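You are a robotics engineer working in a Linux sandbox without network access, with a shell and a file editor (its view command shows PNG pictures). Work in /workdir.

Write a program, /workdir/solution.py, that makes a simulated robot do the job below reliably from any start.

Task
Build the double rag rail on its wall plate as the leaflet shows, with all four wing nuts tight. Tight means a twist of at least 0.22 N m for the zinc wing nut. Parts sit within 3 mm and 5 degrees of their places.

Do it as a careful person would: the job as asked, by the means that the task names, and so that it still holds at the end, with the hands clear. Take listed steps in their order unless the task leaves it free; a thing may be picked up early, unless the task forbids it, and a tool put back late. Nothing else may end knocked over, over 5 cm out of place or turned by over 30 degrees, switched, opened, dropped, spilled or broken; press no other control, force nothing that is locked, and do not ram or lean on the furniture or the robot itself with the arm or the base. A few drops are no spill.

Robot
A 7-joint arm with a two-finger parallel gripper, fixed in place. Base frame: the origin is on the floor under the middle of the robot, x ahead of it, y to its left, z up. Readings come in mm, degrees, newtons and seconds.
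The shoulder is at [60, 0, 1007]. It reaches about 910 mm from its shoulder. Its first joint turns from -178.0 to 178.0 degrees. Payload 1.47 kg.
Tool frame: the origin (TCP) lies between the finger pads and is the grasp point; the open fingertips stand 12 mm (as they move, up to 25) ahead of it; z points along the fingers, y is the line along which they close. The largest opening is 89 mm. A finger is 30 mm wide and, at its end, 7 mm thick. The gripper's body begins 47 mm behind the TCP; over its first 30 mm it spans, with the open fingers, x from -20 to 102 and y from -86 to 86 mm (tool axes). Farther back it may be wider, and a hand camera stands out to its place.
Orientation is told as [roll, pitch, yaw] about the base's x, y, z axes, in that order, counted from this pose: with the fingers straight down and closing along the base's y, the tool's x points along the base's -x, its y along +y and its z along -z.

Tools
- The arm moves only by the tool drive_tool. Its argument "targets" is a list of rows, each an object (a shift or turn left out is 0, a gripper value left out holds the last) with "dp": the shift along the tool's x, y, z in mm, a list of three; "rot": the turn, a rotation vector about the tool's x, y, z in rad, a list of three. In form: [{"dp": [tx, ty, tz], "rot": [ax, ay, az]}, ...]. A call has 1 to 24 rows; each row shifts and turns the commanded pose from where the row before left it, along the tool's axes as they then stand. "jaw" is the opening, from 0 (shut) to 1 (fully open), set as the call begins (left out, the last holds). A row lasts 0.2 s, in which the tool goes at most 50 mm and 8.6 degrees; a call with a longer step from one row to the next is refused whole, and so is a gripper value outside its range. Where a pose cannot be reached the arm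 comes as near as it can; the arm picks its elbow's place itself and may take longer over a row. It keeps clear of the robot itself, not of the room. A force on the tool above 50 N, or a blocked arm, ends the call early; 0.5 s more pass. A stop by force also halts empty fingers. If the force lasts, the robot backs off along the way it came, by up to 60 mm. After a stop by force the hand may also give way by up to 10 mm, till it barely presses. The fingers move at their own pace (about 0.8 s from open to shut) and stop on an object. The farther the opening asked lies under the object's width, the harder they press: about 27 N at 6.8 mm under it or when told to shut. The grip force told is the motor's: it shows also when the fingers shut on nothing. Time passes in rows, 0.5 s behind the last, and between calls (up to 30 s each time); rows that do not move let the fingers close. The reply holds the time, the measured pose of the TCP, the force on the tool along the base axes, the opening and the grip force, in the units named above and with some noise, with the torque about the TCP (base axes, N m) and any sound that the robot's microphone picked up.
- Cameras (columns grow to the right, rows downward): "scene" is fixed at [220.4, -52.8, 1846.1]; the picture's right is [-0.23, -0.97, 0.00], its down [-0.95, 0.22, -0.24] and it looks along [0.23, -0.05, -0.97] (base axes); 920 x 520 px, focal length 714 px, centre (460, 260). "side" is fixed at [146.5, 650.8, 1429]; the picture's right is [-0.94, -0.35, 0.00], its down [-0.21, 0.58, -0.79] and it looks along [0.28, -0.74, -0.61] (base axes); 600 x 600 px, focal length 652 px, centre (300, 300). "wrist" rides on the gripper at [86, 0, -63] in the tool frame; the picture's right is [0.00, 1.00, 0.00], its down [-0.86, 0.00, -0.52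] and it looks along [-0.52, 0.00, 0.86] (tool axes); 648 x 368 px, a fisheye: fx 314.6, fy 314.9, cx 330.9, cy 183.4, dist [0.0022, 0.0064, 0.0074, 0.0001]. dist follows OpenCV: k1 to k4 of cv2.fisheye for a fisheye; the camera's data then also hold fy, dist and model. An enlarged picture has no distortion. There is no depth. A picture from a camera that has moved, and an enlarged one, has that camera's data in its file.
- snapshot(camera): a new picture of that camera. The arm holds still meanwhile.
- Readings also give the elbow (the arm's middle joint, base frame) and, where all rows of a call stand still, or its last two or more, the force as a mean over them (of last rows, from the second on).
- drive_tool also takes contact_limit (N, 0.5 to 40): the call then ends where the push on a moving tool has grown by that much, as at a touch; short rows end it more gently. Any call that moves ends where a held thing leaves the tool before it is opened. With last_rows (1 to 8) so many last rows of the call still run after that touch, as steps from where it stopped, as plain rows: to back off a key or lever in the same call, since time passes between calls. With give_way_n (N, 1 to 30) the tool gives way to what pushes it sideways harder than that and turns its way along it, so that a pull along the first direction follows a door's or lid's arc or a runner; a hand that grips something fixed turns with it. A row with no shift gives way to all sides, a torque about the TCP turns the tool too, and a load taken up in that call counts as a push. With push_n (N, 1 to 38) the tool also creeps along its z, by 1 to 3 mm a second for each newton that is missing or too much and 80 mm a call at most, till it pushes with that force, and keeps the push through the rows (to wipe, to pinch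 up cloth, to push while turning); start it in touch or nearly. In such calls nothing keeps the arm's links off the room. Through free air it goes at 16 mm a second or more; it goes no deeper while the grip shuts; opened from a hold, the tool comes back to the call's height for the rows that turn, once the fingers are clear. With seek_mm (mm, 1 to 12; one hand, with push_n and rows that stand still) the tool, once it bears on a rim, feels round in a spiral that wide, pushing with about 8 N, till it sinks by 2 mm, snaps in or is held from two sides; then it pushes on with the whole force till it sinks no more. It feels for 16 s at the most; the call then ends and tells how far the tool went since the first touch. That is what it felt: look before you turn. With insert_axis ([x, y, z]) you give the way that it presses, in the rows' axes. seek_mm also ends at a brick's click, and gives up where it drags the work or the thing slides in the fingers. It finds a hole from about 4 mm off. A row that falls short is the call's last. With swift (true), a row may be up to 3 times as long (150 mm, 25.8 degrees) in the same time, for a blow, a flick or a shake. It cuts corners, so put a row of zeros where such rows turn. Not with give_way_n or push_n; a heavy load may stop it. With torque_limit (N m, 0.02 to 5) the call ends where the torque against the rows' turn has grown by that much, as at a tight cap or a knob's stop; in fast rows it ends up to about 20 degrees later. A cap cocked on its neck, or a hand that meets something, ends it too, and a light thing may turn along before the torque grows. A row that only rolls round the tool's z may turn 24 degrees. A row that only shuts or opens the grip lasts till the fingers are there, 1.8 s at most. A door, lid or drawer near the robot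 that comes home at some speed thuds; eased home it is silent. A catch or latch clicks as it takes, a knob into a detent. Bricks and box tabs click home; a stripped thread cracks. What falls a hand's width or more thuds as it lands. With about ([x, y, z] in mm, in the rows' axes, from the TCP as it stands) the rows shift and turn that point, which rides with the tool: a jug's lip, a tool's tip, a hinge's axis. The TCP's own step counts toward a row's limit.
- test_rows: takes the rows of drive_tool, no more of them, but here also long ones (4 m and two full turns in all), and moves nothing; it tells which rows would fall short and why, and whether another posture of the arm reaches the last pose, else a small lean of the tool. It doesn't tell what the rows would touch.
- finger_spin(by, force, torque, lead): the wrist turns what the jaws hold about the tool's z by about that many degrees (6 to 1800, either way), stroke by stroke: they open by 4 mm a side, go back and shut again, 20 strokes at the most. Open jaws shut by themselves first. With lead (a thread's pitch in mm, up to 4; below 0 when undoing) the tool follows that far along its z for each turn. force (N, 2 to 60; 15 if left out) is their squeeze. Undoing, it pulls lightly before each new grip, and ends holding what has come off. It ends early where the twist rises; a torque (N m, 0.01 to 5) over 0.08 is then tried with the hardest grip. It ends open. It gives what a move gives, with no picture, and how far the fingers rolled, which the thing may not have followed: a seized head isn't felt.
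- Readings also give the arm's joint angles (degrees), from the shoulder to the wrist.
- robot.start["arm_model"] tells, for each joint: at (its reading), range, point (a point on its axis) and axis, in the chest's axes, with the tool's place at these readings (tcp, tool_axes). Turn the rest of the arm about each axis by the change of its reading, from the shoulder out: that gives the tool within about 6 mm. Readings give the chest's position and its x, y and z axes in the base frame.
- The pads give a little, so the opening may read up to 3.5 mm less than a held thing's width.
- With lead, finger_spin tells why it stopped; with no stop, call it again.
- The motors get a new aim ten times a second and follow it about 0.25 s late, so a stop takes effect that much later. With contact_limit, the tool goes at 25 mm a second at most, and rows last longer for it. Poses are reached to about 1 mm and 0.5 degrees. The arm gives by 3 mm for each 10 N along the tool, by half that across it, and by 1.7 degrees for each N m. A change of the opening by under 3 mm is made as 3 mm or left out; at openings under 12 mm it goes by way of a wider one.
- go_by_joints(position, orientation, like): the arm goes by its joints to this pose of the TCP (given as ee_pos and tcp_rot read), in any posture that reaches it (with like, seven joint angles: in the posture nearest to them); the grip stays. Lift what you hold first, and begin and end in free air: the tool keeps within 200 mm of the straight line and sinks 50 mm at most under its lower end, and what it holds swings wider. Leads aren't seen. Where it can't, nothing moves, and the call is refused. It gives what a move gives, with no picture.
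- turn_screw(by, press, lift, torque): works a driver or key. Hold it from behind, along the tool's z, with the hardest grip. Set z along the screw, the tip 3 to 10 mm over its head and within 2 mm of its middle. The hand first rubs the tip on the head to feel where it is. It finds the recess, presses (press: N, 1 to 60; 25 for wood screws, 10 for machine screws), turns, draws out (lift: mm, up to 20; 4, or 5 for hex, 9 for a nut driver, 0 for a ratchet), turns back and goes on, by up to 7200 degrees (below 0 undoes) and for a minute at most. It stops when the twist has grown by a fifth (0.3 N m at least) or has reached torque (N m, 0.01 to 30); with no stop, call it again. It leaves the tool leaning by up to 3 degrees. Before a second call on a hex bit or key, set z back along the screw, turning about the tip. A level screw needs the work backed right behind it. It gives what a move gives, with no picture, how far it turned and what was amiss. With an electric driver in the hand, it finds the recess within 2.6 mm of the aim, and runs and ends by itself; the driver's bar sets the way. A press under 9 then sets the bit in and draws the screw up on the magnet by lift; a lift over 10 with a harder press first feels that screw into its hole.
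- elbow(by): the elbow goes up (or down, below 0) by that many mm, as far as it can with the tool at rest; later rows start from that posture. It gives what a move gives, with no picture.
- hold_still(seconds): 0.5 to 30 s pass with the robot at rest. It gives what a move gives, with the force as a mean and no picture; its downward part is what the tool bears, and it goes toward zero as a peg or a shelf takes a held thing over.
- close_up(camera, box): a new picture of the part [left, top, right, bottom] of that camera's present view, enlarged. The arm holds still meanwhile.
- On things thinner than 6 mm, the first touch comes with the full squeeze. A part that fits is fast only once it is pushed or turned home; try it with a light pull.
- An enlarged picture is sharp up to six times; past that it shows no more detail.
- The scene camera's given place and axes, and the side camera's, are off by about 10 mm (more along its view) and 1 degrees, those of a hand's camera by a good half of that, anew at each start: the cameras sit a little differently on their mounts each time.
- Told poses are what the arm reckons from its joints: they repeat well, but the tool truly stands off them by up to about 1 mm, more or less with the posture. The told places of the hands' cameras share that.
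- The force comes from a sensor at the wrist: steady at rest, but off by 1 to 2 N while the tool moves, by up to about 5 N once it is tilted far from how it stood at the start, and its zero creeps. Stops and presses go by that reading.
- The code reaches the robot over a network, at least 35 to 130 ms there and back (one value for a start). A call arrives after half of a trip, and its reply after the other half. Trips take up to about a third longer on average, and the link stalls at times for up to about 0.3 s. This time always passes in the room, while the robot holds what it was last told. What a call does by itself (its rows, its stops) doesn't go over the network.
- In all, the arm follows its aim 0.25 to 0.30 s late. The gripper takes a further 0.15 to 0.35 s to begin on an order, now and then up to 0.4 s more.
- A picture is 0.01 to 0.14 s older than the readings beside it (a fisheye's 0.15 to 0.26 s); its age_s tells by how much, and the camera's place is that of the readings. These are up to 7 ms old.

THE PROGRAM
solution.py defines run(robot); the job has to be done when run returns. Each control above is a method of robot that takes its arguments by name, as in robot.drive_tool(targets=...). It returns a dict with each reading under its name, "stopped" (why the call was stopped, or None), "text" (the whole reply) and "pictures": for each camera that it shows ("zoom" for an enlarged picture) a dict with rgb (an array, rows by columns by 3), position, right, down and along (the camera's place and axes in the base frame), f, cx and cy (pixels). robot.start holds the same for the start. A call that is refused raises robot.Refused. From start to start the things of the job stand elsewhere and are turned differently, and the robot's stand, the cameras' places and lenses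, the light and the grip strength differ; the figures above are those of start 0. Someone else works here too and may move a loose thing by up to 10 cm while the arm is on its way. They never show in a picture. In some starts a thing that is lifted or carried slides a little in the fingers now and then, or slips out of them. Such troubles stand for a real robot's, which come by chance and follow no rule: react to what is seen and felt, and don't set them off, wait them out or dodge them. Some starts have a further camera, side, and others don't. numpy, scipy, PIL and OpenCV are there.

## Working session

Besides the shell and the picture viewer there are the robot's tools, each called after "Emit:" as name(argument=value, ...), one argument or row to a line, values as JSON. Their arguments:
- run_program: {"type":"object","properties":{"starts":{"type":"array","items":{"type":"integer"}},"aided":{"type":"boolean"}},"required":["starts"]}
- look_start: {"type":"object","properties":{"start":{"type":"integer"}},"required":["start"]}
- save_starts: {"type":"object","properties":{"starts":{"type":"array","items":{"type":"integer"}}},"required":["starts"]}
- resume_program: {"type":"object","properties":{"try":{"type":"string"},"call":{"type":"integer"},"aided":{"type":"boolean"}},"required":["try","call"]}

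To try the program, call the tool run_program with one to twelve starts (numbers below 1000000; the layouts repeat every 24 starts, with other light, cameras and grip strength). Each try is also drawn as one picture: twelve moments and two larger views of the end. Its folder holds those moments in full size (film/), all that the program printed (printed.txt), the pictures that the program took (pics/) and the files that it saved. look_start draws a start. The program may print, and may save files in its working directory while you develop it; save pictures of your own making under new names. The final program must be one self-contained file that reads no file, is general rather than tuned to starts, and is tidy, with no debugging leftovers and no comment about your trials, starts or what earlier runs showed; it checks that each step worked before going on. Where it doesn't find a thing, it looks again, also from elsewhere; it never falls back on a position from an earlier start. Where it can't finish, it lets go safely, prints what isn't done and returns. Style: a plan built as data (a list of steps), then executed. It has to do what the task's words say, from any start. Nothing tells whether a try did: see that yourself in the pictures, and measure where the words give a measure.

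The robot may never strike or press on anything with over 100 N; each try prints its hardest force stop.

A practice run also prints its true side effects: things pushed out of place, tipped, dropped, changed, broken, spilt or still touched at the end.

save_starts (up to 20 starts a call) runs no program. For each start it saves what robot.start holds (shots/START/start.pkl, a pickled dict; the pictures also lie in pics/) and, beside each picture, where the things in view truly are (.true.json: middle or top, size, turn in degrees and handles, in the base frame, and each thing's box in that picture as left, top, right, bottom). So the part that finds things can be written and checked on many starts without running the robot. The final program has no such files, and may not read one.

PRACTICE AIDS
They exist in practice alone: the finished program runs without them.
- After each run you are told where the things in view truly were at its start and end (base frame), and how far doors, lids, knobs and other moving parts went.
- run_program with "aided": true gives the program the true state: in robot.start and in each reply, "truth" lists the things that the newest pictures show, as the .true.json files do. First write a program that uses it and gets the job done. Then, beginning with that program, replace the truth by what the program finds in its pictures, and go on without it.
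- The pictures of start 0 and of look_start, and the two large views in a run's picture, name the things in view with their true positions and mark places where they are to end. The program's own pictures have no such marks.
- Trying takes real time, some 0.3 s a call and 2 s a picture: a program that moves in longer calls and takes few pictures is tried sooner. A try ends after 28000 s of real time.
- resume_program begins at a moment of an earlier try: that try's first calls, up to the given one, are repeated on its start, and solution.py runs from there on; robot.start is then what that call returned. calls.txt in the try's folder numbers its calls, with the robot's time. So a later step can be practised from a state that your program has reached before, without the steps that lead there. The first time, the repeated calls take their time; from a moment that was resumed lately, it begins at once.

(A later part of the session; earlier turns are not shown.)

```bash
cd /workdir; cat mk.sh; wc -l src/*.py; cat src/10_math.py src/20_shape.py src/25_parts.py
```

```text
#!/bin/bash
cd /workdir/src; cat "$@" > ../solution.py; python3 -m py_compile ../solution.py
   73 src/10_math.py
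  111 src/20_shape.py
  110 src/25_parts.py
  173 src/30_fit.py
  144 src/40_arm.py
   62 src/45_eye.py
  202 src/50_map.py
  125 src/60_scene.py
   73 src/70_work.py
  113 src/72_find.py
  105 src/75_grasp.py
   99 src/77_handle.py
   60 src/base0.py
   29 src/cam0.py
   18 src/dev_rec.py
   20 src/e1.py
   30 src/e2.py
   18 src/e3.py
   39 src/e4.py
   21 src/e5.py
 1625 total
import functools
import itertools
import math
from dataclasses import dataclass, field

import cv2
import numpy as np
from scipy.optimize import least_squares
from scipy.spatial.transform import Rotation

# ---------------------------------------------------------------------------
# Vectors and poses (mm and degrees; a pose is a 4x4 matrix)
# ---------------------------------------------------------------------------

X, Y, Z = np.eye(3)
inv = np.linalg.inv
norm = np.linalg.norm


def unit(v):
    return v / np.maximum(norm(v, axis=-1, keepdims=True), 1e-12)


def wrap(angle):
    return (angle + 180.0) % 360.0 - 180.0


def heading(v):
    return math.degrees(math.atan2(v[1], v[0]))


def angle_between(a, b):
    return math.degrees(math.atan2(norm(np.cross(a, b)), np.dot(a, b)))


def pose(axes=None, place=None):
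    T = np.eye(4)
    if axes is not None:
        T[:3, :3] = axes
    if place is not None:
        T[:3, 3] = place
    return T


def shift(v):
    return pose(place=v)


def turn(rotation_vector, about=None):
    """Rotation by a vector in degrees, round the origin or round a point."""
    T = pose(Rotation.from_rotvec(rotation_vector, degrees=True).as_matrix())
    return T if about is None else shift(about) @ T @ shift(-np.asarray(about))


def rotation_of(T):
    return Rotation.from_matrix(T[:3, :3]).as_rotvec(degrees=True)


def frame(place, z, x):
    """Pose with that z axis and an x axis as near to x as can be."""
    z = unit(np.asarray(z, float))
    y = unit(np.cross(z, x))
    return pose(np.column_stack([np.cross(y, z), y, z]), place)


def apply(T, points):
    return np.asarray(points, float) @ T[:3, :3].T + T[:3, 3]


def bearing(angle):
    return turn(Z * angle)[:3, 0]


# ---------------------------------------------------------------------------
# Shapes: what a part's edges look like, and what it hides
# ---------------------------------------------------------------------------

def spokes(axis, count):
    t = np.arange(count) * 2 * math.pi / count
    u, v = frame(None, axis, X + Y + Z)[:3, :2].T
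    return np.outer(np.cos(t), u) + np.outer(np.sin(t), v)


class Solid:
    """A convex body."""

    def __init__(self, corners, normals):
        self.corners, self.normals, self.offsets = corners, normals, (corners @ normals.T).max(0)


class Shape:
    """Samples along sharp edges, round rods (whose outline depends on the view) and convex solids."""

    def __init__(self, step):
        self.step = step
        self.points, self.tangents = np.zeros((0, 3)), np.zeros((0, 3))
        self.rods, self.solids = [], []

    def add(self, points, tangents):
        self.points = np.vstack([self.points, points])
        self.tangents = np.vstack([self.tangents, np.broadcast_to(unit(tangents), points.shape)])

    def spread(self, a, b):
        n = max(1, round(norm(b - a) / self.step))
        return a + np.outer((np.arange(n) + 0.5) / n, b - a)

    def line(self, a, b):
        self.add(self.spread(a, b), b - a)

    def loop(self, outline):
        for i, corner in enumerate(outline):
            self.line(outline[i - 1], corner)

    def ring(self, centre, axis, radius):
        out = spokes(axis, max(16, round(3 * math.pi * radius / self.step)))
        self.add(centre + radius * out, np.cross(axis, out))

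    def solid(self, outline, extent):
        """A convex outline drawn out along a vector."""
        sides = unit(np.cross(np.roll(outline, -1, 0) - outline, extent))
        sides *= np.sign(np.sum(sides * (outline - outline.mean(0)), 1))[:, None]
        normals = np.vstack([sides, unit(extent), -unit(extent)])
        self.solids.append(Solid(np.vstack([outline, outline + extent]), normals))

    def prism(self, outline, extent, creases=None):
        """The edges of an outline drawn out along a vector; creases lists its sharp corners."""
        self.loop(outline)
        self.loop(outline + extent)
        for corner in outline if creases is None else outline[list(creases)]:
            self.line(corner, corner + extent)

    def box(self, low, high, edges=True):
        (x0, y0, z0), (x1, y1, z1) = low, high
        outline = np.array([[x0, y0, z0], [x1, y0, z0], [x1, y1, z0], [x0, y1, z0]], float)
        self.solid(outline, Z * (z1 - z0))
        if edges:
            self.prism(outline, Z * (z1 - z0))

    def rod(self, a, b, radius):
        self.rods.append((self.spread(a, b), unit(b - a), radius))
        self.solid(a + radius * spokes(b - a, 16), b - a)

    def edges_from(self, eye):
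        """The edge samples and their tangents, as seen from a point in the shape's frame."""
        points, tangents = [self.points], [self.tangents]
        for spine, axis, radius in self.rods:
            across = eye - spine[0] - axis * np.dot(eye - spine[0], axis)
            k = min(radius / max(norm(across), 1e-6), 1.0)
            for side in (-1, 1):
                points.append(spine + radius * (k * unit(across)
                                                + side * math.sqrt(1 - k * k) * np.cross(axis, unit(across))))
                tangents.append(np.broadcast_to(axis, spine.shape))
        return np.vstack(points), np.vstack(tangents)

    def skin(self):
        """Points on the edges and on the rods."""
        return np.vstack([self.points] + [spine + radius * spoke for spine, axis, radius in self.rods
                                          for spoke in spokes(axis, 24)])

    def solids_at(self, T):
        return [Solid(apply(T, solid.corners), solid.normals @ T[:3, :3].T) for solid in self.solids]


def hidden(points, solids, eye):
    """Which of the points lie in one of the solids, or behind it as seen from the eye."""
    result = np.zeros(len(points), bool)
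    for solid in solids:
        rate = (eye - points) @ solid.normals.T
        at = (solid.offsets - 0.15 - points @ solid.normals.T) / np.where(np.abs(rate) < 1e-9, 1e-9, rate)
        result |= np.where(rate < 0, at, 0).max(1, initial=0) < np.where(rate >= 0, at, 1).min(1, initial=1)
    return result


def corners(size):
    return np.array(list(itertools.product((-0.5, 0.5), repeat=3))) * size


def box_points(low, high, step):
    """Points on the faces of a box."""
    axes = [np.linspace(a, b, 1 + math.ceil(abs(b - a) / step)) for a, b in zip(low, high)]
    grid = np.stack(np.meshgrid(*axes), -1).reshape(-1, 3)
    return grid[np.any(np.isclose(grid, low) | np.isclose(grid, high), axis=1)]


# ---------------------------------------------------------------------------
# The kit. A part's frame has its origin in the middle, x along it and z up as it is built in.
# ---------------------------------------------------------------------------

TABLE_Z = 740.0
BOARD_SIZE = np.array([750.0, 290.0, 9.0])
BOARD_Z = TABLE_Z + BOARD_SIZE[2]
BOARD_RESTS = ([((x, y, 2.5), (11, 5, 5)) for x in (-137, 137) for y in (-121, -99, -63, -41)]
               + [((x, y, 4.5), (24, 8, 9)) for x in (-335, 335) for y in (-115, -29)])
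PLATE_SIZE = np.array([310.0, 135.0, 18.0])
STUD_X, STUD_Y, STUD_TOP = 110.0, 43.0, 85.0
FOOT_TOP = 20.0
GROOVE_Y = 20.0
THREAD_PITCH = 1.25


def board_shape():
    """The board; its origin lies in the middle of its top."""
    shape = Shape(8.0)
    low, high = BOARD_SIZE * [-0.5, -0.5, -1], BOARD_SIZE * [0.5, 0.5, 0]
    shape.box(low, high, edges=False)
    top = corners(BOARD_SIZE * [1, 1, 0])
    for a, b in ((0, 4), (2, 6), (0, 2), (2, 0), (4, 6), (6, 4)):    # the short ends count twice
        shape.line(top[a], top[b])
    return shape


def plate_shape():
    """The wall plate; its origin lies in the middle of its underside."""
    shape = Shape(3.0)
    shape.box(PLATE_SIZE * [-0.5, -0.5, 0], PLATE_SIZE * [0.5, 0.5, 1], edges=False)
    for x in (-STUD_X, STUD_X):
        shape.loop(corners((55, 115, 0))[[0, 2, 6, 4]] + [x, 0, FOOT_TOP])
        for side in (-1, 1):
            for rivet in (-21, 21):
                shape.ring(np.array([x + rivet, 30 * side, FOOT_TOP + 0.2]), Z, 3.5)
            stud = np.array([x, STUD_Y * side, 0])
            shape.rod(stud + Z * FOOT_TOP, stud + Z * (STUD_TOP - 1), 3.85)
            shape.ring(stud + Z * STUD_TOP, Z, 3.0)
    return shape


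def block_shape(width, height, grooves=0):
    """A block with two holes; grooves is 1 for grooves on top, -1 for grooves beneath."""
    shape = Shape(2.5)
    w, h = width / 2, height / 2
    if grooves:
        t = np.radians(np.linspace(3.4, 176.6, 9))
        outline = [[-56, -w, h], [-56, -w, -h], [56, -w, -h], [56, -w, h]]
        outline += [[x + 8.5 * math.cos(a), -w, 8 - 8.5 * math.sin(a)] for x in (GROOVE_Y, -GROOVE_Y) for a in t]
        shape.prism(np.array(outline) * [1, 1, grooves], Y * width, (0, 1, 2, 3, 4, 12, 13, 21))
        for x0, x1, top in ((-56, 56, -0.5), (-56, -28.5, h), (-11.5, 11.5, h), (28.5, 56, h)):
            shape.box((x0, -w, -h * grooves), (x1, w, top * grooves), edges=False)
    else:
        shape.box((-56, -w, -h), (56, w, h))
    for x, z in itertools.product((-STUD_Y, STUD_Y), (-h, h)):
        shape.ring(np.array([x, 0, z]), Z, 4.9)
    return shape


def bar_shape():
    shape = Shape(3.0)
    shape.rod(X * -128.5, X * 128.5, 8.0)
    for end in (-X, X):
        shape.rod(end * 128.5, end * 143, 11.0)
        for at, radius in ((128.5, 11), (143, 11), (146, 8)):
            shape.ring(end * at, X, radius)
    return shape


def nut_shape():
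    shape = Shape(1.3)
    shape.rod(Z * -9.55, Z * -0.45, 8.0)
    for z, radius in itertools.product((-9.55, -0.45), (4.2, 7.95)):
        shape.ring(Z * z, Z, radius)
    wing = np.array([[x, -2.0, z] for x, z in ((7.4, -7.4), (13.8, -4.8), (18.6, 3.3), (18.4, 5.6), (17.2, 8.2),
                                               (15.9, 9.3), (11.7, 8.7), (10.6, 7.4), (7.3, 0.6))])
    for side in (-1, 1):
        shape.prism(wing * [side, 1, 1], Y * 4, creases=(1,))
        shape.solid(wing * [side, 1, 1], Y * 4)
    return shape


@dataclass(eq=False)
class Kind:
    name: str
    shape: Shape
    size: tuple
    colour: str
    level: float            # height of its middle over the plate's underside, once built in
    bite: float             # how far the fingertips should reach down the faces that they hold
    two_sided: bool = False  # may be built in either face up

    def skin(self):
        """Points on its surface."""
        return self.shape.skin() if self.shape.rods else box_points(*corners(self.size)[[0, -1]], 3.0)


BOARD = board_shape()
PLATE = plate_shape()
SPACER = Kind("spacer block", block_shape(26, 20), (112, 26, 20), "pale", 30.0, 13.0, True)
SADDLE = Kind("lower saddle", block_shape(26, 15, 1), (112, 26, 15), "black", 47.5, 11.5)
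BAR = Kind("rail bar", bar_shape(), (292, 22, 22), "capped", 55.0, 9.0, True)
CLAMP = Kind("upper clamp", block_shape(26, 15, -1), (112, 26, 15), "green", 62.5, 9.0)
STRAP = Kind("steel strap", block_shape(25.5, 4), (112, 26, 4), "pale", 72.0, 7.0, True)
NUT = Kind("wing nut", nut_shape(), (38, 16, 20), "small", 84.0, 7.0)
KIT = {CLAMP: 2, BAR: 2, SADDLE: 2, SPACER: 2, STRAP: 2, NUT: 4}
```

```bash
cd /workdir; cat src/30_fit.py src/40_arm.py src/45_eye.py
```

```text
# ---------------------------------------------------------------------------
# Pictures, and fitting shapes to their edges
# ---------------------------------------------------------------------------

FINE = (3.0, 2.0, 1.4, 0.9, 0.6)    # how far (mm) a fit looks for edges, round by round


def camera_pose(picture):
    axes = np.column_stack([picture["right"], picture["down"], picture["along"]])
    return pose(Rotation.from_matrix(axes).as_matrix(), picture["position"])


class View:
    """A picture without distortion, with its camera's pose and the solids known to block the sight."""

    def __init__(self, picture, tool, mount, solids):
        self.tool, self.camera = tool, tool @ mount
        self.f, self.centre = picture["f"], np.array([picture["cx"], picture["cy"]]) - 0.5
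        self.rgb = cv2.GaussianBlur(picture["rgb"].astype(np.float32), (0, 0), 0.7)
        self.tone = np.sqrt(self.rgb + 4.0)
        self.size = np.array(self.rgb.shape[1::-1])
        self.solids = [solid for solid in solids if self.takes_in(solid.corners)]

    def takes_in(self, points):
        px = self.pixels(points)
        return np.all(px.max(0) > 0) and np.all(px.min(0) < self.size)

    def pixels(self, points):
        q = apply(inv(self.camera), points)
        return q[..., :2] / np.maximum(q[..., 2:], 1e-3) * self.f + self.centre

    def shows(self, points, margin=3):
        px = self.pixels(points)
        inside = np.all((px > margin) & (px < self.size - 1 - margin), axis=1)
        inside[inside] = ~hidden(points[inside], self.solids, self.camera[:3, 3])
        return inside

    def sample(self, image, px):
        px = px.astype(np.float32)
        return cv2.remap(image, px[..., 0], px[..., 1], cv2.INTER_LINEAR, borderMode=cv2.BORDER_REPLICATE)

    def visible_edges(self, shape, T):
        eye = apply(inv(T), self.camera[:3, 3])
        points, tangents = shape.edges_from(eye)
        world = apply(T, points)
        seen = ~hidden(points, shape.solids, eye) & self.shows(world)
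        seen &= norm(np.cross(tangents, unit(eye - points)), axis=1) > 0.25
        return world[seen], tangents[seen] @ T[:3, :3].T

    def edge_maps(self):
        """For eight directions, how near each pixel of a picture a third the size is to an edge across them."""
        small = cv2.resize(self.tone, None, fx=1 / 3, fy=1 / 3, interpolation=cv2.INTER_AREA)
        dx, dy = cv2.Sobel(small, -1, 1, 0, scale=0.25), cv2.Sobel(small, -1, 0, 1, scale=0.25)
        maps = np.array([norm(dx * math.cos(a) + dy * math.sin(a), axis=2) for a in np.arange(8) * math.pi / 8])
        strongest = maps.max(0) + 1e-6
        ridge = np.maximum(strongest - 0.6 * cv2.blur(strongest, (7, 7)) - 0.1, 0)
        maps = (maps / strongest) ** 8 * ridge / (ridge + 0.3)
        return np.array([cv2.GaussianBlur(cv2.dilate(m, np.ones((3, 3))), (0, 0), 1.0) for m in maps])

    def slide(self, shape, T, radius):
        """Slides the shape across the picture by up to radius mm to where its edges match best.

        Returns the match (0 to 1) and the new pose.
        """
        points, tangents = self.visible_edges(shape, T)
        if len(points) < 20:
            return 0.0, T
        px = self.pixels(points)
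        along = self.pixels(points + 0.1 * tangents) - px
        direction = np.round(np.arctan2(-along[:, 0], along[:, 1]) * 8 / math.pi).astype(int) % 8
        cell = 3 * apply(inv(self.camera), points)[:, 2].mean() / self.f
        steps = np.arange(-int(radius / cell / 2), int(radius / cell / 2) + 1) * 2
        columns, rows = (np.clip(np.round((px[:, i, None] - 1) / 3).astype(int) + steps, 0,
                                 self.edge_maps.shape[2 - i] - 1) for i in (0, 1))
        match = self.edge_maps[direction[:, None, None], rows[:, :, None], columns[:, None, :]].mean(0)
        row, column = np.unravel_index(match.argmax(), match.shape)
        way = self.camera[:3, :2] @ steps[[column, row]] * cell
        return float(match.max()), shift(way) @ T

    def find_edges(self, points, tangents, reach):
        """Looks across each edge sample for steps in the picture, up to reach mm to either side.

        Returns the steps' offsets (pixels) and strengths (0 to 1), and how each sample's own
        offset grows as it moves in the base frame.
        """
        px = self.pixels(points)
        along = unit(self.pixels(points + 0.1 * tangents) - px)
        across = along[:, ::-1] * [1, -1]
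        gain = np.column_stack([np.sum((self.pixels(points + 0.1 * a) - px) * across, 1) * 10 for a in (X, Y, Z)])
        half = int(reach * np.median(norm(gain, axis=1))) + 4
        steps = np.arange(-half, half + 1)
        track = px[:, None] + steps[None, :, None] * across[:, None]
        profile = sum(self.sample(self.tone, track + k * along[:, None]) for k in (-3, -1.5, 0, 1.5, 3)) / 5
        slope = norm(profile[:, 2:] - profile[:, :-2], axis=2)
        left, mid, right = slope[:, :-2], slope[:, 1:-1], slope[:, 2:]
        peaks = np.where((mid >= left) & (mid > right), mid, 0)
        offsets = steps[2:-2] + 0.5 * (left - right) / np.minimum(left - 2 * mid + right, -1e-6)
        best = np.argsort(-peaks, axis=1)[:, :5]
        peaks, offsets = np.take_along_axis(peaks, best, 1), np.take_along_axis(offsets, best, 1)
        floor = 2.0 * np.percentile(slope, 30) + 0.05
        excess = np.maximum(peaks - floor, 0)
        return np.where(peaks > 0, offsets, 0), excess / (excess + 0.25), gain


def settle_on_edges(jacobian, offsets, strengths, spread, prior, pull):
    """The small motion that lays edge samples on the steps found, by annealed soft matching."""
    motion = np.zeros(jacobian.shape[1])
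    for sigma in np.geomspace(max(spread, 1.0), max(spread / 4, 0.8), 8):
        miss = offsets - (jacobian @ motion)[:, None]
        weight = strengths * np.exp(-0.5 * (miss / sigma) ** 2)
        weight /= weight.sum(1, keepdims=True) + 0.15
        total = weight.sum(1)
        motion = np.linalg.solve(jacobian.T @ (jacobian * total[:, None]) / sigma ** 2 + prior,
                                 jacobian.T @ (weight * offsets).sum(1) / sigma ** 2 + prior @ pull)
    miss = offsets - (jacobian @ motion)[:, None]
    return motion, float(np.mean((strengths * np.exp(-0.5 * (miss / 1.2) ** 2)).max(1)))


def motion_jacobian(points, gain, pivot):
    return np.hstack([gain, np.cross(points - pivot, gain) * math.pi / 180])


def moved(T, motion):
    return shift(motion[:3]) @ turn(motion[3:6], T[:3, 3]) @ T


def fit(shape, guess, views, reaches=FINE, slack=(20, 20, 20, 20, 20, 20)):
    """The pose near guess at which the shape's edges lie on the pictures' edges, and a score of 0 to 1.

    slack tells how far the pose may stray: mm along, then degrees about, the base's x, y and z.
    """
    T, score = guess, 0.0
    prior = np.diag(8.0 / np.square(slack))
    for reach in reaches:
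        found = []
        for view in views:
            points, tangents = view.visible_edges(shape, T)
            if len(points) >= 10:
                offsets, strengths, gain = view.find_edges(points, tangents, reach)
                found.append((motion_jacobian(points, gain, T[:3, 3]), offsets, strengths))
        if not found:
            return T, 0.0
        jacobian, offsets, strengths = (np.vstack(part) for part in zip(*found))
        spread = 0.5 * reach * np.median(norm(jacobian[:, :3], axis=1))
        back = np.concatenate([guess[:3, 3] - T[:3, 3], rotation_of(guess @ inv(T))])
        motion, score = settle_on_edges(jacobian, offsets, strengths, spread, prior, back)
        T = moved(T, motion)
    return T, score


def sighted(shape, T, views, radius):
    """Slides the shape across each view; returns the mean match and the pose where the lines of sight meet."""
    matrix, vector, total = 1e-3 * np.eye(3), 1e-3 * T[:3, 3], 0.0
    for view in views:
        match, slid = view.slide(shape, T, radius)
        sight = unit(slid[:3, 3] - view.camera[:3, 3])
        across = np.eye(3) - np.outer(sight, sight)
        matrix, vector, total = matrix + match * across, vector + match * across @ slid[:3, 3], total + match
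    return total / len(views), pose(T[:3, :3], np.linalg.solve(matrix, vector))


def search(shape, guesses, views, radius, keep=4, reaches=FINE, **options):
    """The best fit, as (pose, score), from the likeliest of the guesses, which may be radius mm off."""
    slid = sorted((sighted(shape, T, views, radius) for T in guesses), key=lambda found: -found[0])
    return max((fit(shape, T, views, reaches, **options) for _, T in slid[:keep]), key=lambda found: found[1])


def along_sight(T, view, offsets):
    """The pose moved away from the camera by each of the offsets."""
    return [shift(view.camera[:3, 2] * offset) @ T for offset in offsets]


# ---------------------------------------------------------------------------
# The hand and the arm
# ---------------------------------------------------------------------------

FULL_OPENING = 88.8
FINGERS_DOWN = turn(X * 180)


def tip_reach(opening):
    """How far the fingertips stand ahead of the TCP; the fingers swing on links of 55 mm."""
    return math.sqrt(55.0 ** 2 - (opening / 2 - 8.9) ** 2) - 30.0


def hand_boxes(opening):
    """The hand as boxes in the tool's frame: (low corner, high corner, room to keep round it)."""
    gap, tip = opening / 2, tip_reach(opening)
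    fingers = [((-15, gap, tip - 22), (15, gap + 7, tip), 1.0),
               ((-15, gap, tip - 40), (15, gap + 13, tip - 22), 2.0),
               ((-13, gap + 4, -47), (13, gap + 33, tip - 44), 3.0)]
    fingers += [((a[0], -b[1], a[2]), (b[0], -a[1], b[2]), room) for a, b, room in fingers]
    half = max(52.0, gap + 42)
    return fingers + [((-20, -half, -77), (20, half, -47), 4.0),
                      ((66, -22, -85), (102, 22, -47), 6.0),
                      ((-38, -55, -150), (70, 55, -77), 5.0),
                      ((-50, -50, -290), (50, 50, -150), 15.0)]


@functools.lru_cache(maxsize=None)
def hand_points(opening):
    """Points on the hand, each with the room to keep round it."""
    clouds = [(box_points(low, high, 4 + 1.5 * room), room) for low, high, room in hand_boxes(opening)]
    return np.vstack([c for c, _ in clouds]), np.concatenate([np.full(len(c), room) for c, room in clouds])


def hand_shape(opening):
    """What of the hand can stand in its own camera's way."""
    shape = Shape(1.0)
    for low, high, _ in hand_boxes(opening)[:7]:
        shape.box(np.subtract(low, [1, 0, 1]), np.add(high, [1, 0, 1]), edges=False)
    return shape


def upright_tool(place, camera_heading):
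    return shift(place) @ turn(Z * camera_heading) @ FINGERS_DOWN


def straight(start, goal, step, degrees=8.0):
    """Poses along a straight line, the start left out."""
    way, spin = goal[:3, 3] - start[:3, 3], rotation_of(goal @ inv(start))
    n = max(1, math.ceil(norm(way) / step), math.ceil(norm(spin) / degrees))
    return [moved(start, np.concatenate([way, spin]) * (i + 1) / n) for i in range(n)]


class Arm:
    """Moves the tool through poses in the base frame and keeps the last readings."""

    def __init__(self, robot):
        self.robot = robot
        self.shoulder = np.add(robot.start["chest position"], robot.start["arm_model"]["point"][0])
        self.note(robot.start)
        self.aim = self.pose
        self.resting = True

    def note(self, reply):
        self.reply = reply
        axes = Rotation.from_euler("xyz", reply["tcp_rot"], degrees=True).as_matrix() @ np.diag([-1.0, 1.0, -1.0])
        self.pose = pose(axes, reply["ee_pos"])
        self.opening = reply["gripper_width"]
        return reply

    def rows(self, poses):
        steps = (inv(a) @ b for a, b in zip([self.aim] + poses, poses))
        return [{"dp": s[:3, 3].tolist(), "rot": np.radians(rotation_of(s)).tolist()} for s in steps]

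    def drive(self, poses, **options):
        """Runs through the poses; tells whether it got to the last without being stopped."""
        self.resting = False
        for first in range(0, len(poses), 24):
            chunk = poses[first:first + 24]
            reply = self.note(self.robot.drive_tool(targets=self.rows(chunk), **options))
            if reply["stopped"] or "out of reach" in reply["text"]:
                self.aim = self.pose
                return False
            self.aim = chunk[-1]
        return True

    def line(self, goal, step=30.0, **options):
        return self.drive(straight(self.aim, goal, step), **options)

    def rest(self):
        if not self.resting:
            self.note(self.robot.hold_still(seconds=0.5))
            self.resting = True

    def trim(self, goal, within=0.65):
        """In free air: takes out what the tool stands off the goal."""
        for _ in range(4):
            self.rest()
            off = inv(goal) @ self.pose
            if np.abs(off[:3, 3]).max() <= within and np.abs(rotation_of(off)).max() <= 0.45:
                break
            self.aim = straight(goal, self.pose, 1e9, 1e9)[0] if norm(off[:3, 3]) > 1.5 else moved(
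                goal, 0.6 * np.concatenate([self.pose[:3, 3] - goal[:3, 3], rotation_of(self.pose @ inv(goal))]))
            self.line(goal)

    def jaws(self, opening):
        self.drive([self.aim], jaw=float(np.clip(opening / FULL_OPENING, 0, 1)))

    def reaches(self, poses):
        """Whether the arm can follow these poses from where it stands."""
        if len(poses) > 24:
            poses = [poses[i] for i in np.linspace(0, len(poses) - 1, 24).round().astype(int)]
        return "fall short" not in self.robot.test_rows(targets=self.rows(poses))["text"]

    def polar(self, T):
        """A pose as reach, bearing, height, lean (two parts) and the camera's heading from straight out."""
        out = T[:3, 3] - self.shoulder
        local = turn(Z * -heading(out)) @ T
        lean = unit(np.cross(-Z, local[:3, 2])) * angle_between(-Z, local[:3, 2])
        return np.array([norm(out[:2]), heading(out), T[2, 3], *lean[:2], heading((turn(-lean) @ local)[:3, 0])])

    def from_polar(self, polar):
        reach, angle, height, lean_x, lean_y, spin = polar
        place = self.shoulder * [1, 1, 0] + bearing(angle) * reach + Z * height
        return shift(place) @ turn(Z * angle) @ turn([lean_x, lean_y, 0]) @ turn(Z * spin) @ FINGERS_DOWN

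    def swing(self, start, goal):
        """Poses round the shoulder from start to goal, which keep the wrist's roll within its range."""
        a, b = self.polar(start), self.polar(goal)
        roll = self.reply["joint angles"][6]
        a[5] = wrap(a[5] + roll) - roll
        for n in itertools.count(1):
            poses = [self.from_polar(a + (b - a) * i / n) for i in range(n + 1)]
            if all(len(straight(p, q, 40.0)) == 1 for p, q in zip(poses, poses[1:])):
                return poses[1:]

    def strain(self, T):
        """0 for a pose that suits the arm, 1 or more for one that it will hardly reach."""
        wrist = apply(T, [0, 0, -247]) - self.shoulder
        along = np.dot(wrist, T[:3, 2])
        span = math.hypot(along, math.sqrt(max(wrist @ wrist - along ** 2, 0)) - 76)
        return max(0.0, (span - 600) / 45, (190 - span) / 50, (abs(self.polar(T)[5]) - 110) / 55)


# ---------------------------------------------------------------------------
# The camera on the hand
# ---------------------------------------------------------------------------

class Eye:
    """Takes enlarged wrist pictures, and knows where the camera sits on the tool."""

    def __init__(self, arm):
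        self.arm = arm
        self.lens = arm.robot.start["pictures"]["wrist"]
        self.told_mount = self.mount = inv(arm.pose) @ camera_pose(self.lens)

    def fisheye_pixel(self, slope):
        t = math.atan(norm(slope))
        bent = t * (1 + sum(k * t ** (2 * i + 2) for i, k in enumerate(self.lens["dist"])))
        return [self.lens["cx"], self.lens["cy"]] + unit(slope) * bent * [self.lens["f"], self.lens["fy"]]

    def look(self, points, pad, solids=()):
        """A view that takes in the points and pad mm round them."""
        self.arm.rest()
        tool = self.arm.pose
        q = apply(inv(tool @ self.mount), np.atleast_2d(points))
        depth = np.maximum(q[:, 2:], 30.0)
        low, high = ((q[:, :2] - pad) / depth).min(0), ((q[:, :2] + pad) / depth).max(0)
        middle, half = (low + high) / 2, np.array([max(*(high - low) / 2, 0.17), 0])
        height, width = self.lens["rgb"].shape[:2]
        left = int(np.clip(self.fisheye_pixel(middle - half)[0], 0, width - 60))
        right = int(np.clip(self.fisheye_pixel(middle + half)[0], left + 60, width))
        row = int(np.clip(self.fisheye_pixel(middle)[1], 4, height - 4))
        picture = self.arm.robot.close_up(camera="wrist", box=[left, row - 4, right, row + 4])["pictures"]["zoom"]
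        return View(picture, tool, self.mount, [*hand_shape(self.arm.opening).solids_at(tool), *solids])

    def station(self, point, distance, camera_heading, lean=(0, 0, 0)):
        """The tool's pose from which the camera has the point straight ahead."""
        T = turn(lean) @ upright_tool(None, camera_heading)
        return shift(point - apply(T @ self.mount, Z * distance)) @ T

    def overhead(self, point, distance, camera_heading):
        """The station from which the camera looks straight down."""
        lean = np.cross(bearing(camera_heading), Z) * angle_between(self.mount[:3, 2], Z)
        return self.station(point, distance, camera_heading, lean)

    def calibrate(self, sightings, marks):
        """Sets the camera's mount so that all sightings of one thing at rest agree.

        A sighting is (the tool's pose, the thing's pose in the camera's frame), and marks are points
        of the thing. Returns the thing's pose and how far each sighting is off it.
        """
        first = sightings[0][0] @ self.mount @ sightings[0][1]

        def misses(x):
            mount, places = moved(self.told_mount, x[:6]), apply(moved(first, x[6:]), marks)
            return np.array([apply(tool @ mount @ seen, marks) - places for tool, seen in sightings])

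        def residuals(x):
            return np.concatenate([misses(x).ravel(), x[:6] / [10, 10, 10, 1.5, 1.5, 1.5]])

        x = least_squares(residuals, np.zeros(12), loss="soft_l1", f_scale=0.5).x
        self.mount = moved(self.told_mount, x[:6])
        return moved(first, x[6:]), norm(misses(x), axis=2).mean(1)
```

```bash
cd /workdir; cat src/50_map.py src/60_scene.py
```

```text
# ---------------------------------------------------------------------------
# Finding things on a map of the table, seen from above
# ---------------------------------------------------------------------------

class Chart:
    """A grid of square cells laid level in the base frame, with its middle at the origin of a pose."""

    def __init__(self, T, size, cell):
        self.T, self.cell = T, cell
        self.shape = (round(size[1] / cell), round(size[0] / cell))
        self.middle = (np.array(self.shape[::-1]) - 1) / 2
        self.points = self.place(np.stack(np.indices(self.shape)[::-1], -1))

    def place(self, px):
        flat = (np.asarray(px) - self.middle) * self.cell
        return apply(self.T, np.concatenate([flat, np.zeros_like(flat[..., :1])], -1))

    def pixels(self, points):
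        return apply(inv(self.T), points)[..., :2] / self.cell + self.middle

    def paint(self, image, points, value, grow=0.0):
        """Fills the outline of the points, grown by so many mm."""
        hull = cv2.convexHull(self.pixels(points).round().astype(np.int32))
        cv2.fillConvexPoly(image, hull, value)
        if grow:
            cv2.polylines(image, [hull], True, value, max(1, round(2 * grow / self.cell)))

    def matches(self, layers, rate, angles, apart, count, border=cv2.BORDER_CONSTANT):
        """The best places for a pattern, as (score, pose).

        rate(mean) gives the pattern's score everywhere; mean(layer, x, y, length, width) is that
        layer's mean over a rectangle in the pattern's own frame.
        """
        side = int(math.hypot(*self.shape))
        best, best_angle = np.full(self.shape, -1e9, np.float32), np.zeros(self.shape)
        for angle in angles:
            warp = cv2.getRotationMatrix2D(tuple(self.middle), angle, 1.0)
            warp[:, 2] += side / 2 - self.middle
            turned = [cv2.warpAffine(layer, warp, (side, side), borderMode=border) for layer in layers]

            def mean(layer, x, y, length, width):
                box = cv2.blur(turned[layer], tuple(round(n / self.cell) // 2 * 2 + 1 for n in (length, width)))
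                return np.roll(box, (-round(y / self.cell), -round(x / self.cell)), (0, 1))

            score = cv2.warpAffine(rate(mean), warp, self.shape[::-1], flags=cv2.WARP_INVERSE_MAP | cv2.INTER_LINEAR)
            best_angle[score > best] = angle
            best = np.maximum(best, score)
        found = []
        for _ in range(count):
            row, column = np.unravel_index(best.argmax(), self.shape)
            T = shift(self.place([column, row])) @ turn(Z * (heading(self.T[:3, 0]) + best_angle[row, column]))
            found.append((float(best[row, column]), T))
            self.paint(best, apply(T, corners(apart)), -1e9)
        return found


def contrast(mean, layer, length, width, band):
    """How much more of a layer lies in a rectangle than in a band round it."""
    inner, outer = length * width, (length + 2 * band) * (width + 2 * band)
    inside = mean(layer, 0, 0, length, width)
    return inside - (mean(layer, 0, 0, length + 2 * band, width + 2 * band) * outer - inside * inner) / (outer - inner)


def hues(rgb):
    """Colours as green over red, blue over green, and brightness, all in logarithms."""
    red, green, blue = np.moveaxis(np.log(rgb + 3.0), -1, 0)
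    return np.stack([green - red, blue - green, green], -1)


def likeness(hue, model, tolerance):
    return np.exp(-0.5 * np.sum(((hue - model) / tolerance) ** 2, -1)).astype(np.float32)


TABLE_HUE = np.array([-0.12, 0.0, -0.37])     # measured from the board's, as are all hues below
WOOD_TOLERANCE = np.array([0.045, 0.08, 0.4])


def find_board(view, around):
    """The likeliest pose of the board before a point: a light patch of its size in the darker table top."""
    chart = Chart(shift([around[0] + 350, around[1], BOARD_Z]), (1200, 1800), 8.0)
    hue = hues(view.sample(cv2.blur(view.rgb, (5, 5)), view.pixels(chart.points)))
    seen = view.shows(chart.points.reshape(-1, 3)).reshape(chart.shape)
    cv2.setRNGSeed(0)
    _, _, shades = cv2.kmeans((hue[seen] / WOOD_TOLERANCE).astype(np.float32), 20, None,
                              (cv2.TERM_CRITERIA_MAX_ITER, 20, 0), 2, cv2.KMEANS_PP_CENTERS)
    length, width = BOARD_SIZE[:2]

    def rate(mean):
        light = np.maximum(contrast(mean, 0, length, width, 16) + contrast(mean, 0, length, width, 48), 0)
        dark = np.maximum(-contrast(mean, 1, length, width, 16) - contrast(mean, 1, length, width, 48), 0)
        return np.sqrt(light * dark) + light / 4

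    found = []
    for shade in shades * WOOD_TOLERANCE:
        layers = [likeness(hue, shade + offset, WOOD_TOLERANCE) * seen for offset in (0, TABLE_HUE)]
        found += chart.matches(layers, rate, np.arange(0, 180, 3.0), (0, 0, 0), 1)
    return max(found, key=lambda match: match[0])


def mosaic(chart, views):
    """The chart's colours, each cell from the view that looks most steeply on it, and which cells are seen."""
    points = chart.points.reshape(-1, 3)
    steepness = np.array([unit(view.camera[:3, 3] - points)[:, 2] * view.shows(points) for view in views])
    colours = np.array([view.sample(view.rgb, view.pixels(chart.points)).reshape(-1, 3) for view in views])
    rgb = colours[steepness.argmax(0), np.arange(len(points))]
    return rgb.reshape(*chart.shape, 3), steepness.max(0).reshape(chart.shape) > 0


def ramp(values, low, high):
    return np.clip((values - low) / (high - low), 0, 1).astype(np.float32)


def disc(diameter):
    return cv2.getStructuringElement(cv2.MORPH_ELLIPSE, (round(diameter) // 2 * 2 + 1,) * 2)


class Survey:
    """The board and the table round it, sorted by colour."""

    def __init__(self, views, board):
        self.chart = chart = Chart(board @ shift([0, 30, 5]), (1200, 560), 1.5)
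        rgb, seen = mosaic(chart, views)
        local = apply(inv(board), chart.points)[..., :2]
        beyond = (np.abs(local) - BOARD_SIZE[:2] / 2).max(-1)
        hue = hues(rgb)
        hue -= np.median(hue[seen & (beyond < -10)], 0)
        tint = (hue[..., 0] - TABLE_HUE[0] * (beyond > 3)).astype(np.float32)
        self.green = ramp(hue[..., 0], 0.28, 0.4)
        self.dark = ramp(hue[..., 2], -0.15, -0.55)
        self.cloth = (hue[..., 1] < -0.4) & (hue[..., 0] < 0.15) & seen
        self.bulky = self.big_patches(((tint > 0.15) | self.cloth | ~seen) & (local[..., 1] > 0) & (beyond > 8))
        self.bulky &= local[..., 1] > BOARD_SIZE[1] / 2
        self.steel = ramp(tint, 0.04, 0.1) * (1 - self.green)
        self.table_edge = self.near_edge(1 - ramp(tint, 0.05, 0.12))
        free = seen & (cv2.dilate(self.bulky, disc(7)) == 0) & (np.abs(local[..., 0]) < 540)
        free &= apply(inv(self.table_edge), chart.points)[..., 1] > 1
        sheen = cv2.morphologyEx(cv2.blur(tint * free, (5, 5)), cv2.MORPH_OPEN, disc(41))
        self.grey = ramp(tint - np.maximum(cv2.blur(sheen, (9, 9)), 0), 0.04, 0.1) * (1 - self.green) * free
        self.green *= free
        steps = cv2.morphologyEx(hue[..., 2].astype(np.float32), cv2.MORPH_GRADIENT, disc(3))
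        self.busy = ramp(steps, 0.12, 0.35) * free * np.where(np.abs(beyond) < 4, 0.4, 1).astype(np.float32)

    @staticmethod
    def big_patches(mask):
        """The parts of a mask that are wider than any part of the kit, with their small holes filled."""
        _, labels, stats, _ = cv2.connectedComponentsWithStats((~mask).astype(np.uint8), connectivity=4)
        filled = (mask | (stats[labels, cv2.CC_STAT_AREA] < 9000)).astype(np.uint8)
        return cv2.dilate(cv2.morphologyEx(filled, cv2.MORPH_OPEN, disc(36)), disc(11)) & filled

    def near_edge(self, wood):
        def rate(mean):
            return mean(0, 0, 12, 900, 21) - mean(0, 0, -12, 900, 21)

        local = apply(inv(self.chart.T), self.chart.points)
        wood[(local[..., 1] > -150) | (np.abs(local[..., 0]) > 450)] = 1
        return self.chart.matches([wood], rate, np.arange(-6, 6.1, 0.5), (0, 0, 0), 1, cv2.BORDER_REPLICATE)[0][1]

    def clutter(self):
        """The height to keep above: big things behind the board are taken to rise steeply from their rims."""
        cloth = cv2.dilate(self.cloth.astype(np.uint8), disc(9)) > 0
        rise = [np.minimum(2.2 * self.chart.cell * cv2.distanceTransform(mask, cv2.DIST_L2, 5), top)
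                for mask, top in ((self.bulky, 80), (self.bulky & ~cloth, 270))]
        return TABLE_Z + np.maximum(*rise)

    def plate(self):
        def rate(mean):
            feet = [mean(0, x, 0, 50, 110) for x in (-STUD_X, STUD_X)]
            return np.minimum(*feet) - mean(0, 0, 0, 150, 110) + contrast(mean, 1, *PLATE_SIZE[:2], 10)

        _, T = self.chart.matches([self.steel, self.dark], rate, np.arange(0, 180, 2.0), (0, 0, 0), 1)[0]
        return shift(Z * (BOARD_Z - T[2, 3])) @ T

    def strike(self, points, views):
        """Leaves a thing that is accounted for out of all further searches."""
        eye = min((view.camera[:3, 3] for view in views), key=lambda place: norm(place - points.mean(0)))
        cast = eye + (points - eye) * ((self.chart.T[2, 3] - eye[2]) / (points[:, 2:] - eye[2]))
        for layer in (self.green, self.grey, self.busy):
            self.chart.paint(layer, np.vstack([points, cast]), 0.0, 2.5)

    def spots(self, colour, count):
        """Where things of this colour seem to lie, as level poses."""
        def block(mean):
            return contrast(mean, 0, 112, 24, 9)

        def bar(mean):
            caps = np.minimum(mean(1, -137, 0, 12, 14), mean(1, 137, 0, 12, 14))
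            return contrast(mean, 0, 290, 9, 12) * (0.5 + 0.5 * caps)

        def small(mean):
            grey, busy = (np.maximum(contrast(mean, layer, 36, 21, 8), 0) for layer in (0, 1))
            return np.sqrt(grey * busy)

        layers, rate, step, apart, least = {
            "green": ([self.green], block, 5, (150, 36, 0), 0.3),
            "black": ([self.grey * self.dark], block, 5, (150, 36, 0), 0.3),
            "pale": ([self.grey * (1 - self.dark)], block, 5, (150, 36, 0), 0.3),
            "capped": ([self.grey, self.dark], bar, 1.5, (400, 30, 0), 0.25),
            "small": ([self.grey, self.busy], small, 30, (56, 40, 0), 0.12)}[colour]
        return [T for score, T in self.chart.matches(layers, rate, np.arange(0, 180, step), apart, count)
                if score > least]


# ---------------------------------------------------------------------------
# What is known of the table
# ---------------------------------------------------------------------------

@dataclass(eq=False)
class Part:
    kind: Kind
    pose: np.ndarray
    built: bool = False

    @property
    def place(self):
        return self.pose[:3, 3]

    @property
    def outline(self):
        return apply(self.pose, corners(self.kind.size))

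    def boxes(self):
        if self.kind is BAR:
            level = levelled(self.pose)
            return [(level, (292, 14, 14))] + [(level @ shift(X * x), (18, 20, 20)) for x in (-137, 137)]
        return [(self.pose, self.kind.size)]


@dataclass
class Scene:
    board: np.ndarray = None    # middle of the board's top, y away from the robot
    plate: np.ndarray = None    # middle of the plate's underside, y away from the robot
    parts: list = field(default_factory=list)
    chart: Chart = None
    clutter: np.ndarray = None  # on the chart: the height to keep above other things

    def loose(self, kind):
        return [part for part in self.parts if part.kind is kind and not part.built]

    def move_plate(self, T):
        for part in self.parts:
            if part.built:
                part.pose = T @ inv(self.plate) @ part.pose
        self.plate = T

    def boxes(self, parts):
        """The board, the plate and these parts as (pose, size)."""
        found = [box for part in parts for box in part.boxes()]
        if self.board is not None:
            found.append((self.board @ shift(-Z * BOARD_SIZE[2] / 2), BOARD_SIZE))
            found += [(self.board @ shift(place), size) for place, size in BOARD_RESTS]
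        if self.plate is not None:
            found.append((self.plate @ shift(Z * PLATE_SIZE[2] / 2), PLATE_SIZE))
            for x in (-STUD_X, STUD_X):
                found.append((self.plate @ shift([x, 0, FOOT_TOP / 2]), (55, 115, FOOT_TOP)))
                found += [(self.plate @ shift([x, y, STUD_TOP / 2]), (8, 8, STUD_TOP)) for y in (-STUD_Y, STUD_Y)]
        return found

    def others(self, part):
        return [other for other in self.parts if other is not part]

    def solids(self, without=None, plate=True):
        """What may hide a thing from the camera."""
        things = [(BOARD, self.board), (PLATE, self.plate if plate else None)]
        things += [(part.kind.shape, part.pose) for part in self.others(without)]
        return [solid for shape, T in things if T is not None for solid in shape.solids_at(T)]

    def over_clutter(self, points):
        if self.clutter is None:
            return points[:, 2] - TABLE_Z
        px = np.clip(self.chart.pixels(points).round().astype(int), 0, np.array(self.chart.shape[::-1]) - 1)
        return points[:, 2] - self.clutter[px[:, 1], px[:, 0]]

    def distance(self, points, parts, far=40.0):
        """How far each point is from the table, the board, the plate or one of these parts, up to far."""
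        nearest = np.minimum(self.over_clutter(points), far)
        low, high = points.min(0) - far, points.max(0) + far
        for T, size in self.boxes(parts):
            half = np.divide(size, 2)
            extent = np.abs(T[:3, :3]) @ half
            if np.all(T[:3, 3] + extent > low) and np.all(T[:3, 3] - extent < high):
                out = np.abs((points - T[:3, 3]) @ T[:3, :3]) - half
                nearest = np.minimum(nearest, norm(np.maximum(out, 0), axis=1) + np.minimum(out.max(1), 0))
        return nearest

    def room(self, tools, opening, without=None):
        """The room that the hand has to spare at the worst of these poses."""
        points, needed = hand_points(round(opening))
        return min((self.distance(apply(T, points), self.others(without), 25.0) - needed).min() for T in tools)

    def identify(self, colour, spot, views, radius):
        """The part of this colour that the views show best near a level pose, and how well they show it."""
        found = []
        for kind in (kind for kind in KIT if kind.colour == colour):
            guesses = [spot @ attitude for attitude in attitudes(kind)]
            T, score = search(kind.shape, guesses, views, radius, 20 if kind is NUT else 8, FINE)
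            afloat = abs(self.distance(apply(T, kind.skin), []).min())
            found.append((Part(kind, T), score - 0.03 * np.clip(afloat - 2.5, 0, 4)))
        return max(found, key=lambda entry: entry[1])


@functools.lru_cache(maxsize=None)
def attitudes(kind):
    """Ways in which a loose part may lie, to start fits from."""
    if kind is NUT:
        return [turn(Z * yaw) @ turn(X * tilt) @ turn(Z * spin) for tilt in range(0, 181, 20)
                for yaw in np.linspace(0, 360, max(1, round(18 * math.sin(math.radians(tilt)))), endpoint=False)
                for spin in range(0, 180, 20)]
    if kind is BAR:
        return [turn([0, pitch, yaw]) for pitch in (0, -2, 2) for yaw in (0, -1.5, 1.5)]
    rolls = (0, -22, 22, 90) + (() if kind.two_sided else (-90, 180))
    return [turn(Y * pitch) @ turn(X * roll) for roll in rolls for pitch in (0, -9, 9)]


def levelled(T):
    """The pose rolled about its x axis till its y axis is level."""
    return frame(T[:3, 3], Z - T[2, 0] * T[:3, 0], T[:3, 0])


def flat(T):
    return shift(T[:3, 3]) @ turn(Z * heading(T[:3, 0]))


def facing_away(T):
    """A pose that is the same turned by half a turn, with its y away from the robot."""
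    return T if np.dot(T[:2, 1], T[:2, 3]) > 0 else T @ turn(Z * 180)
```

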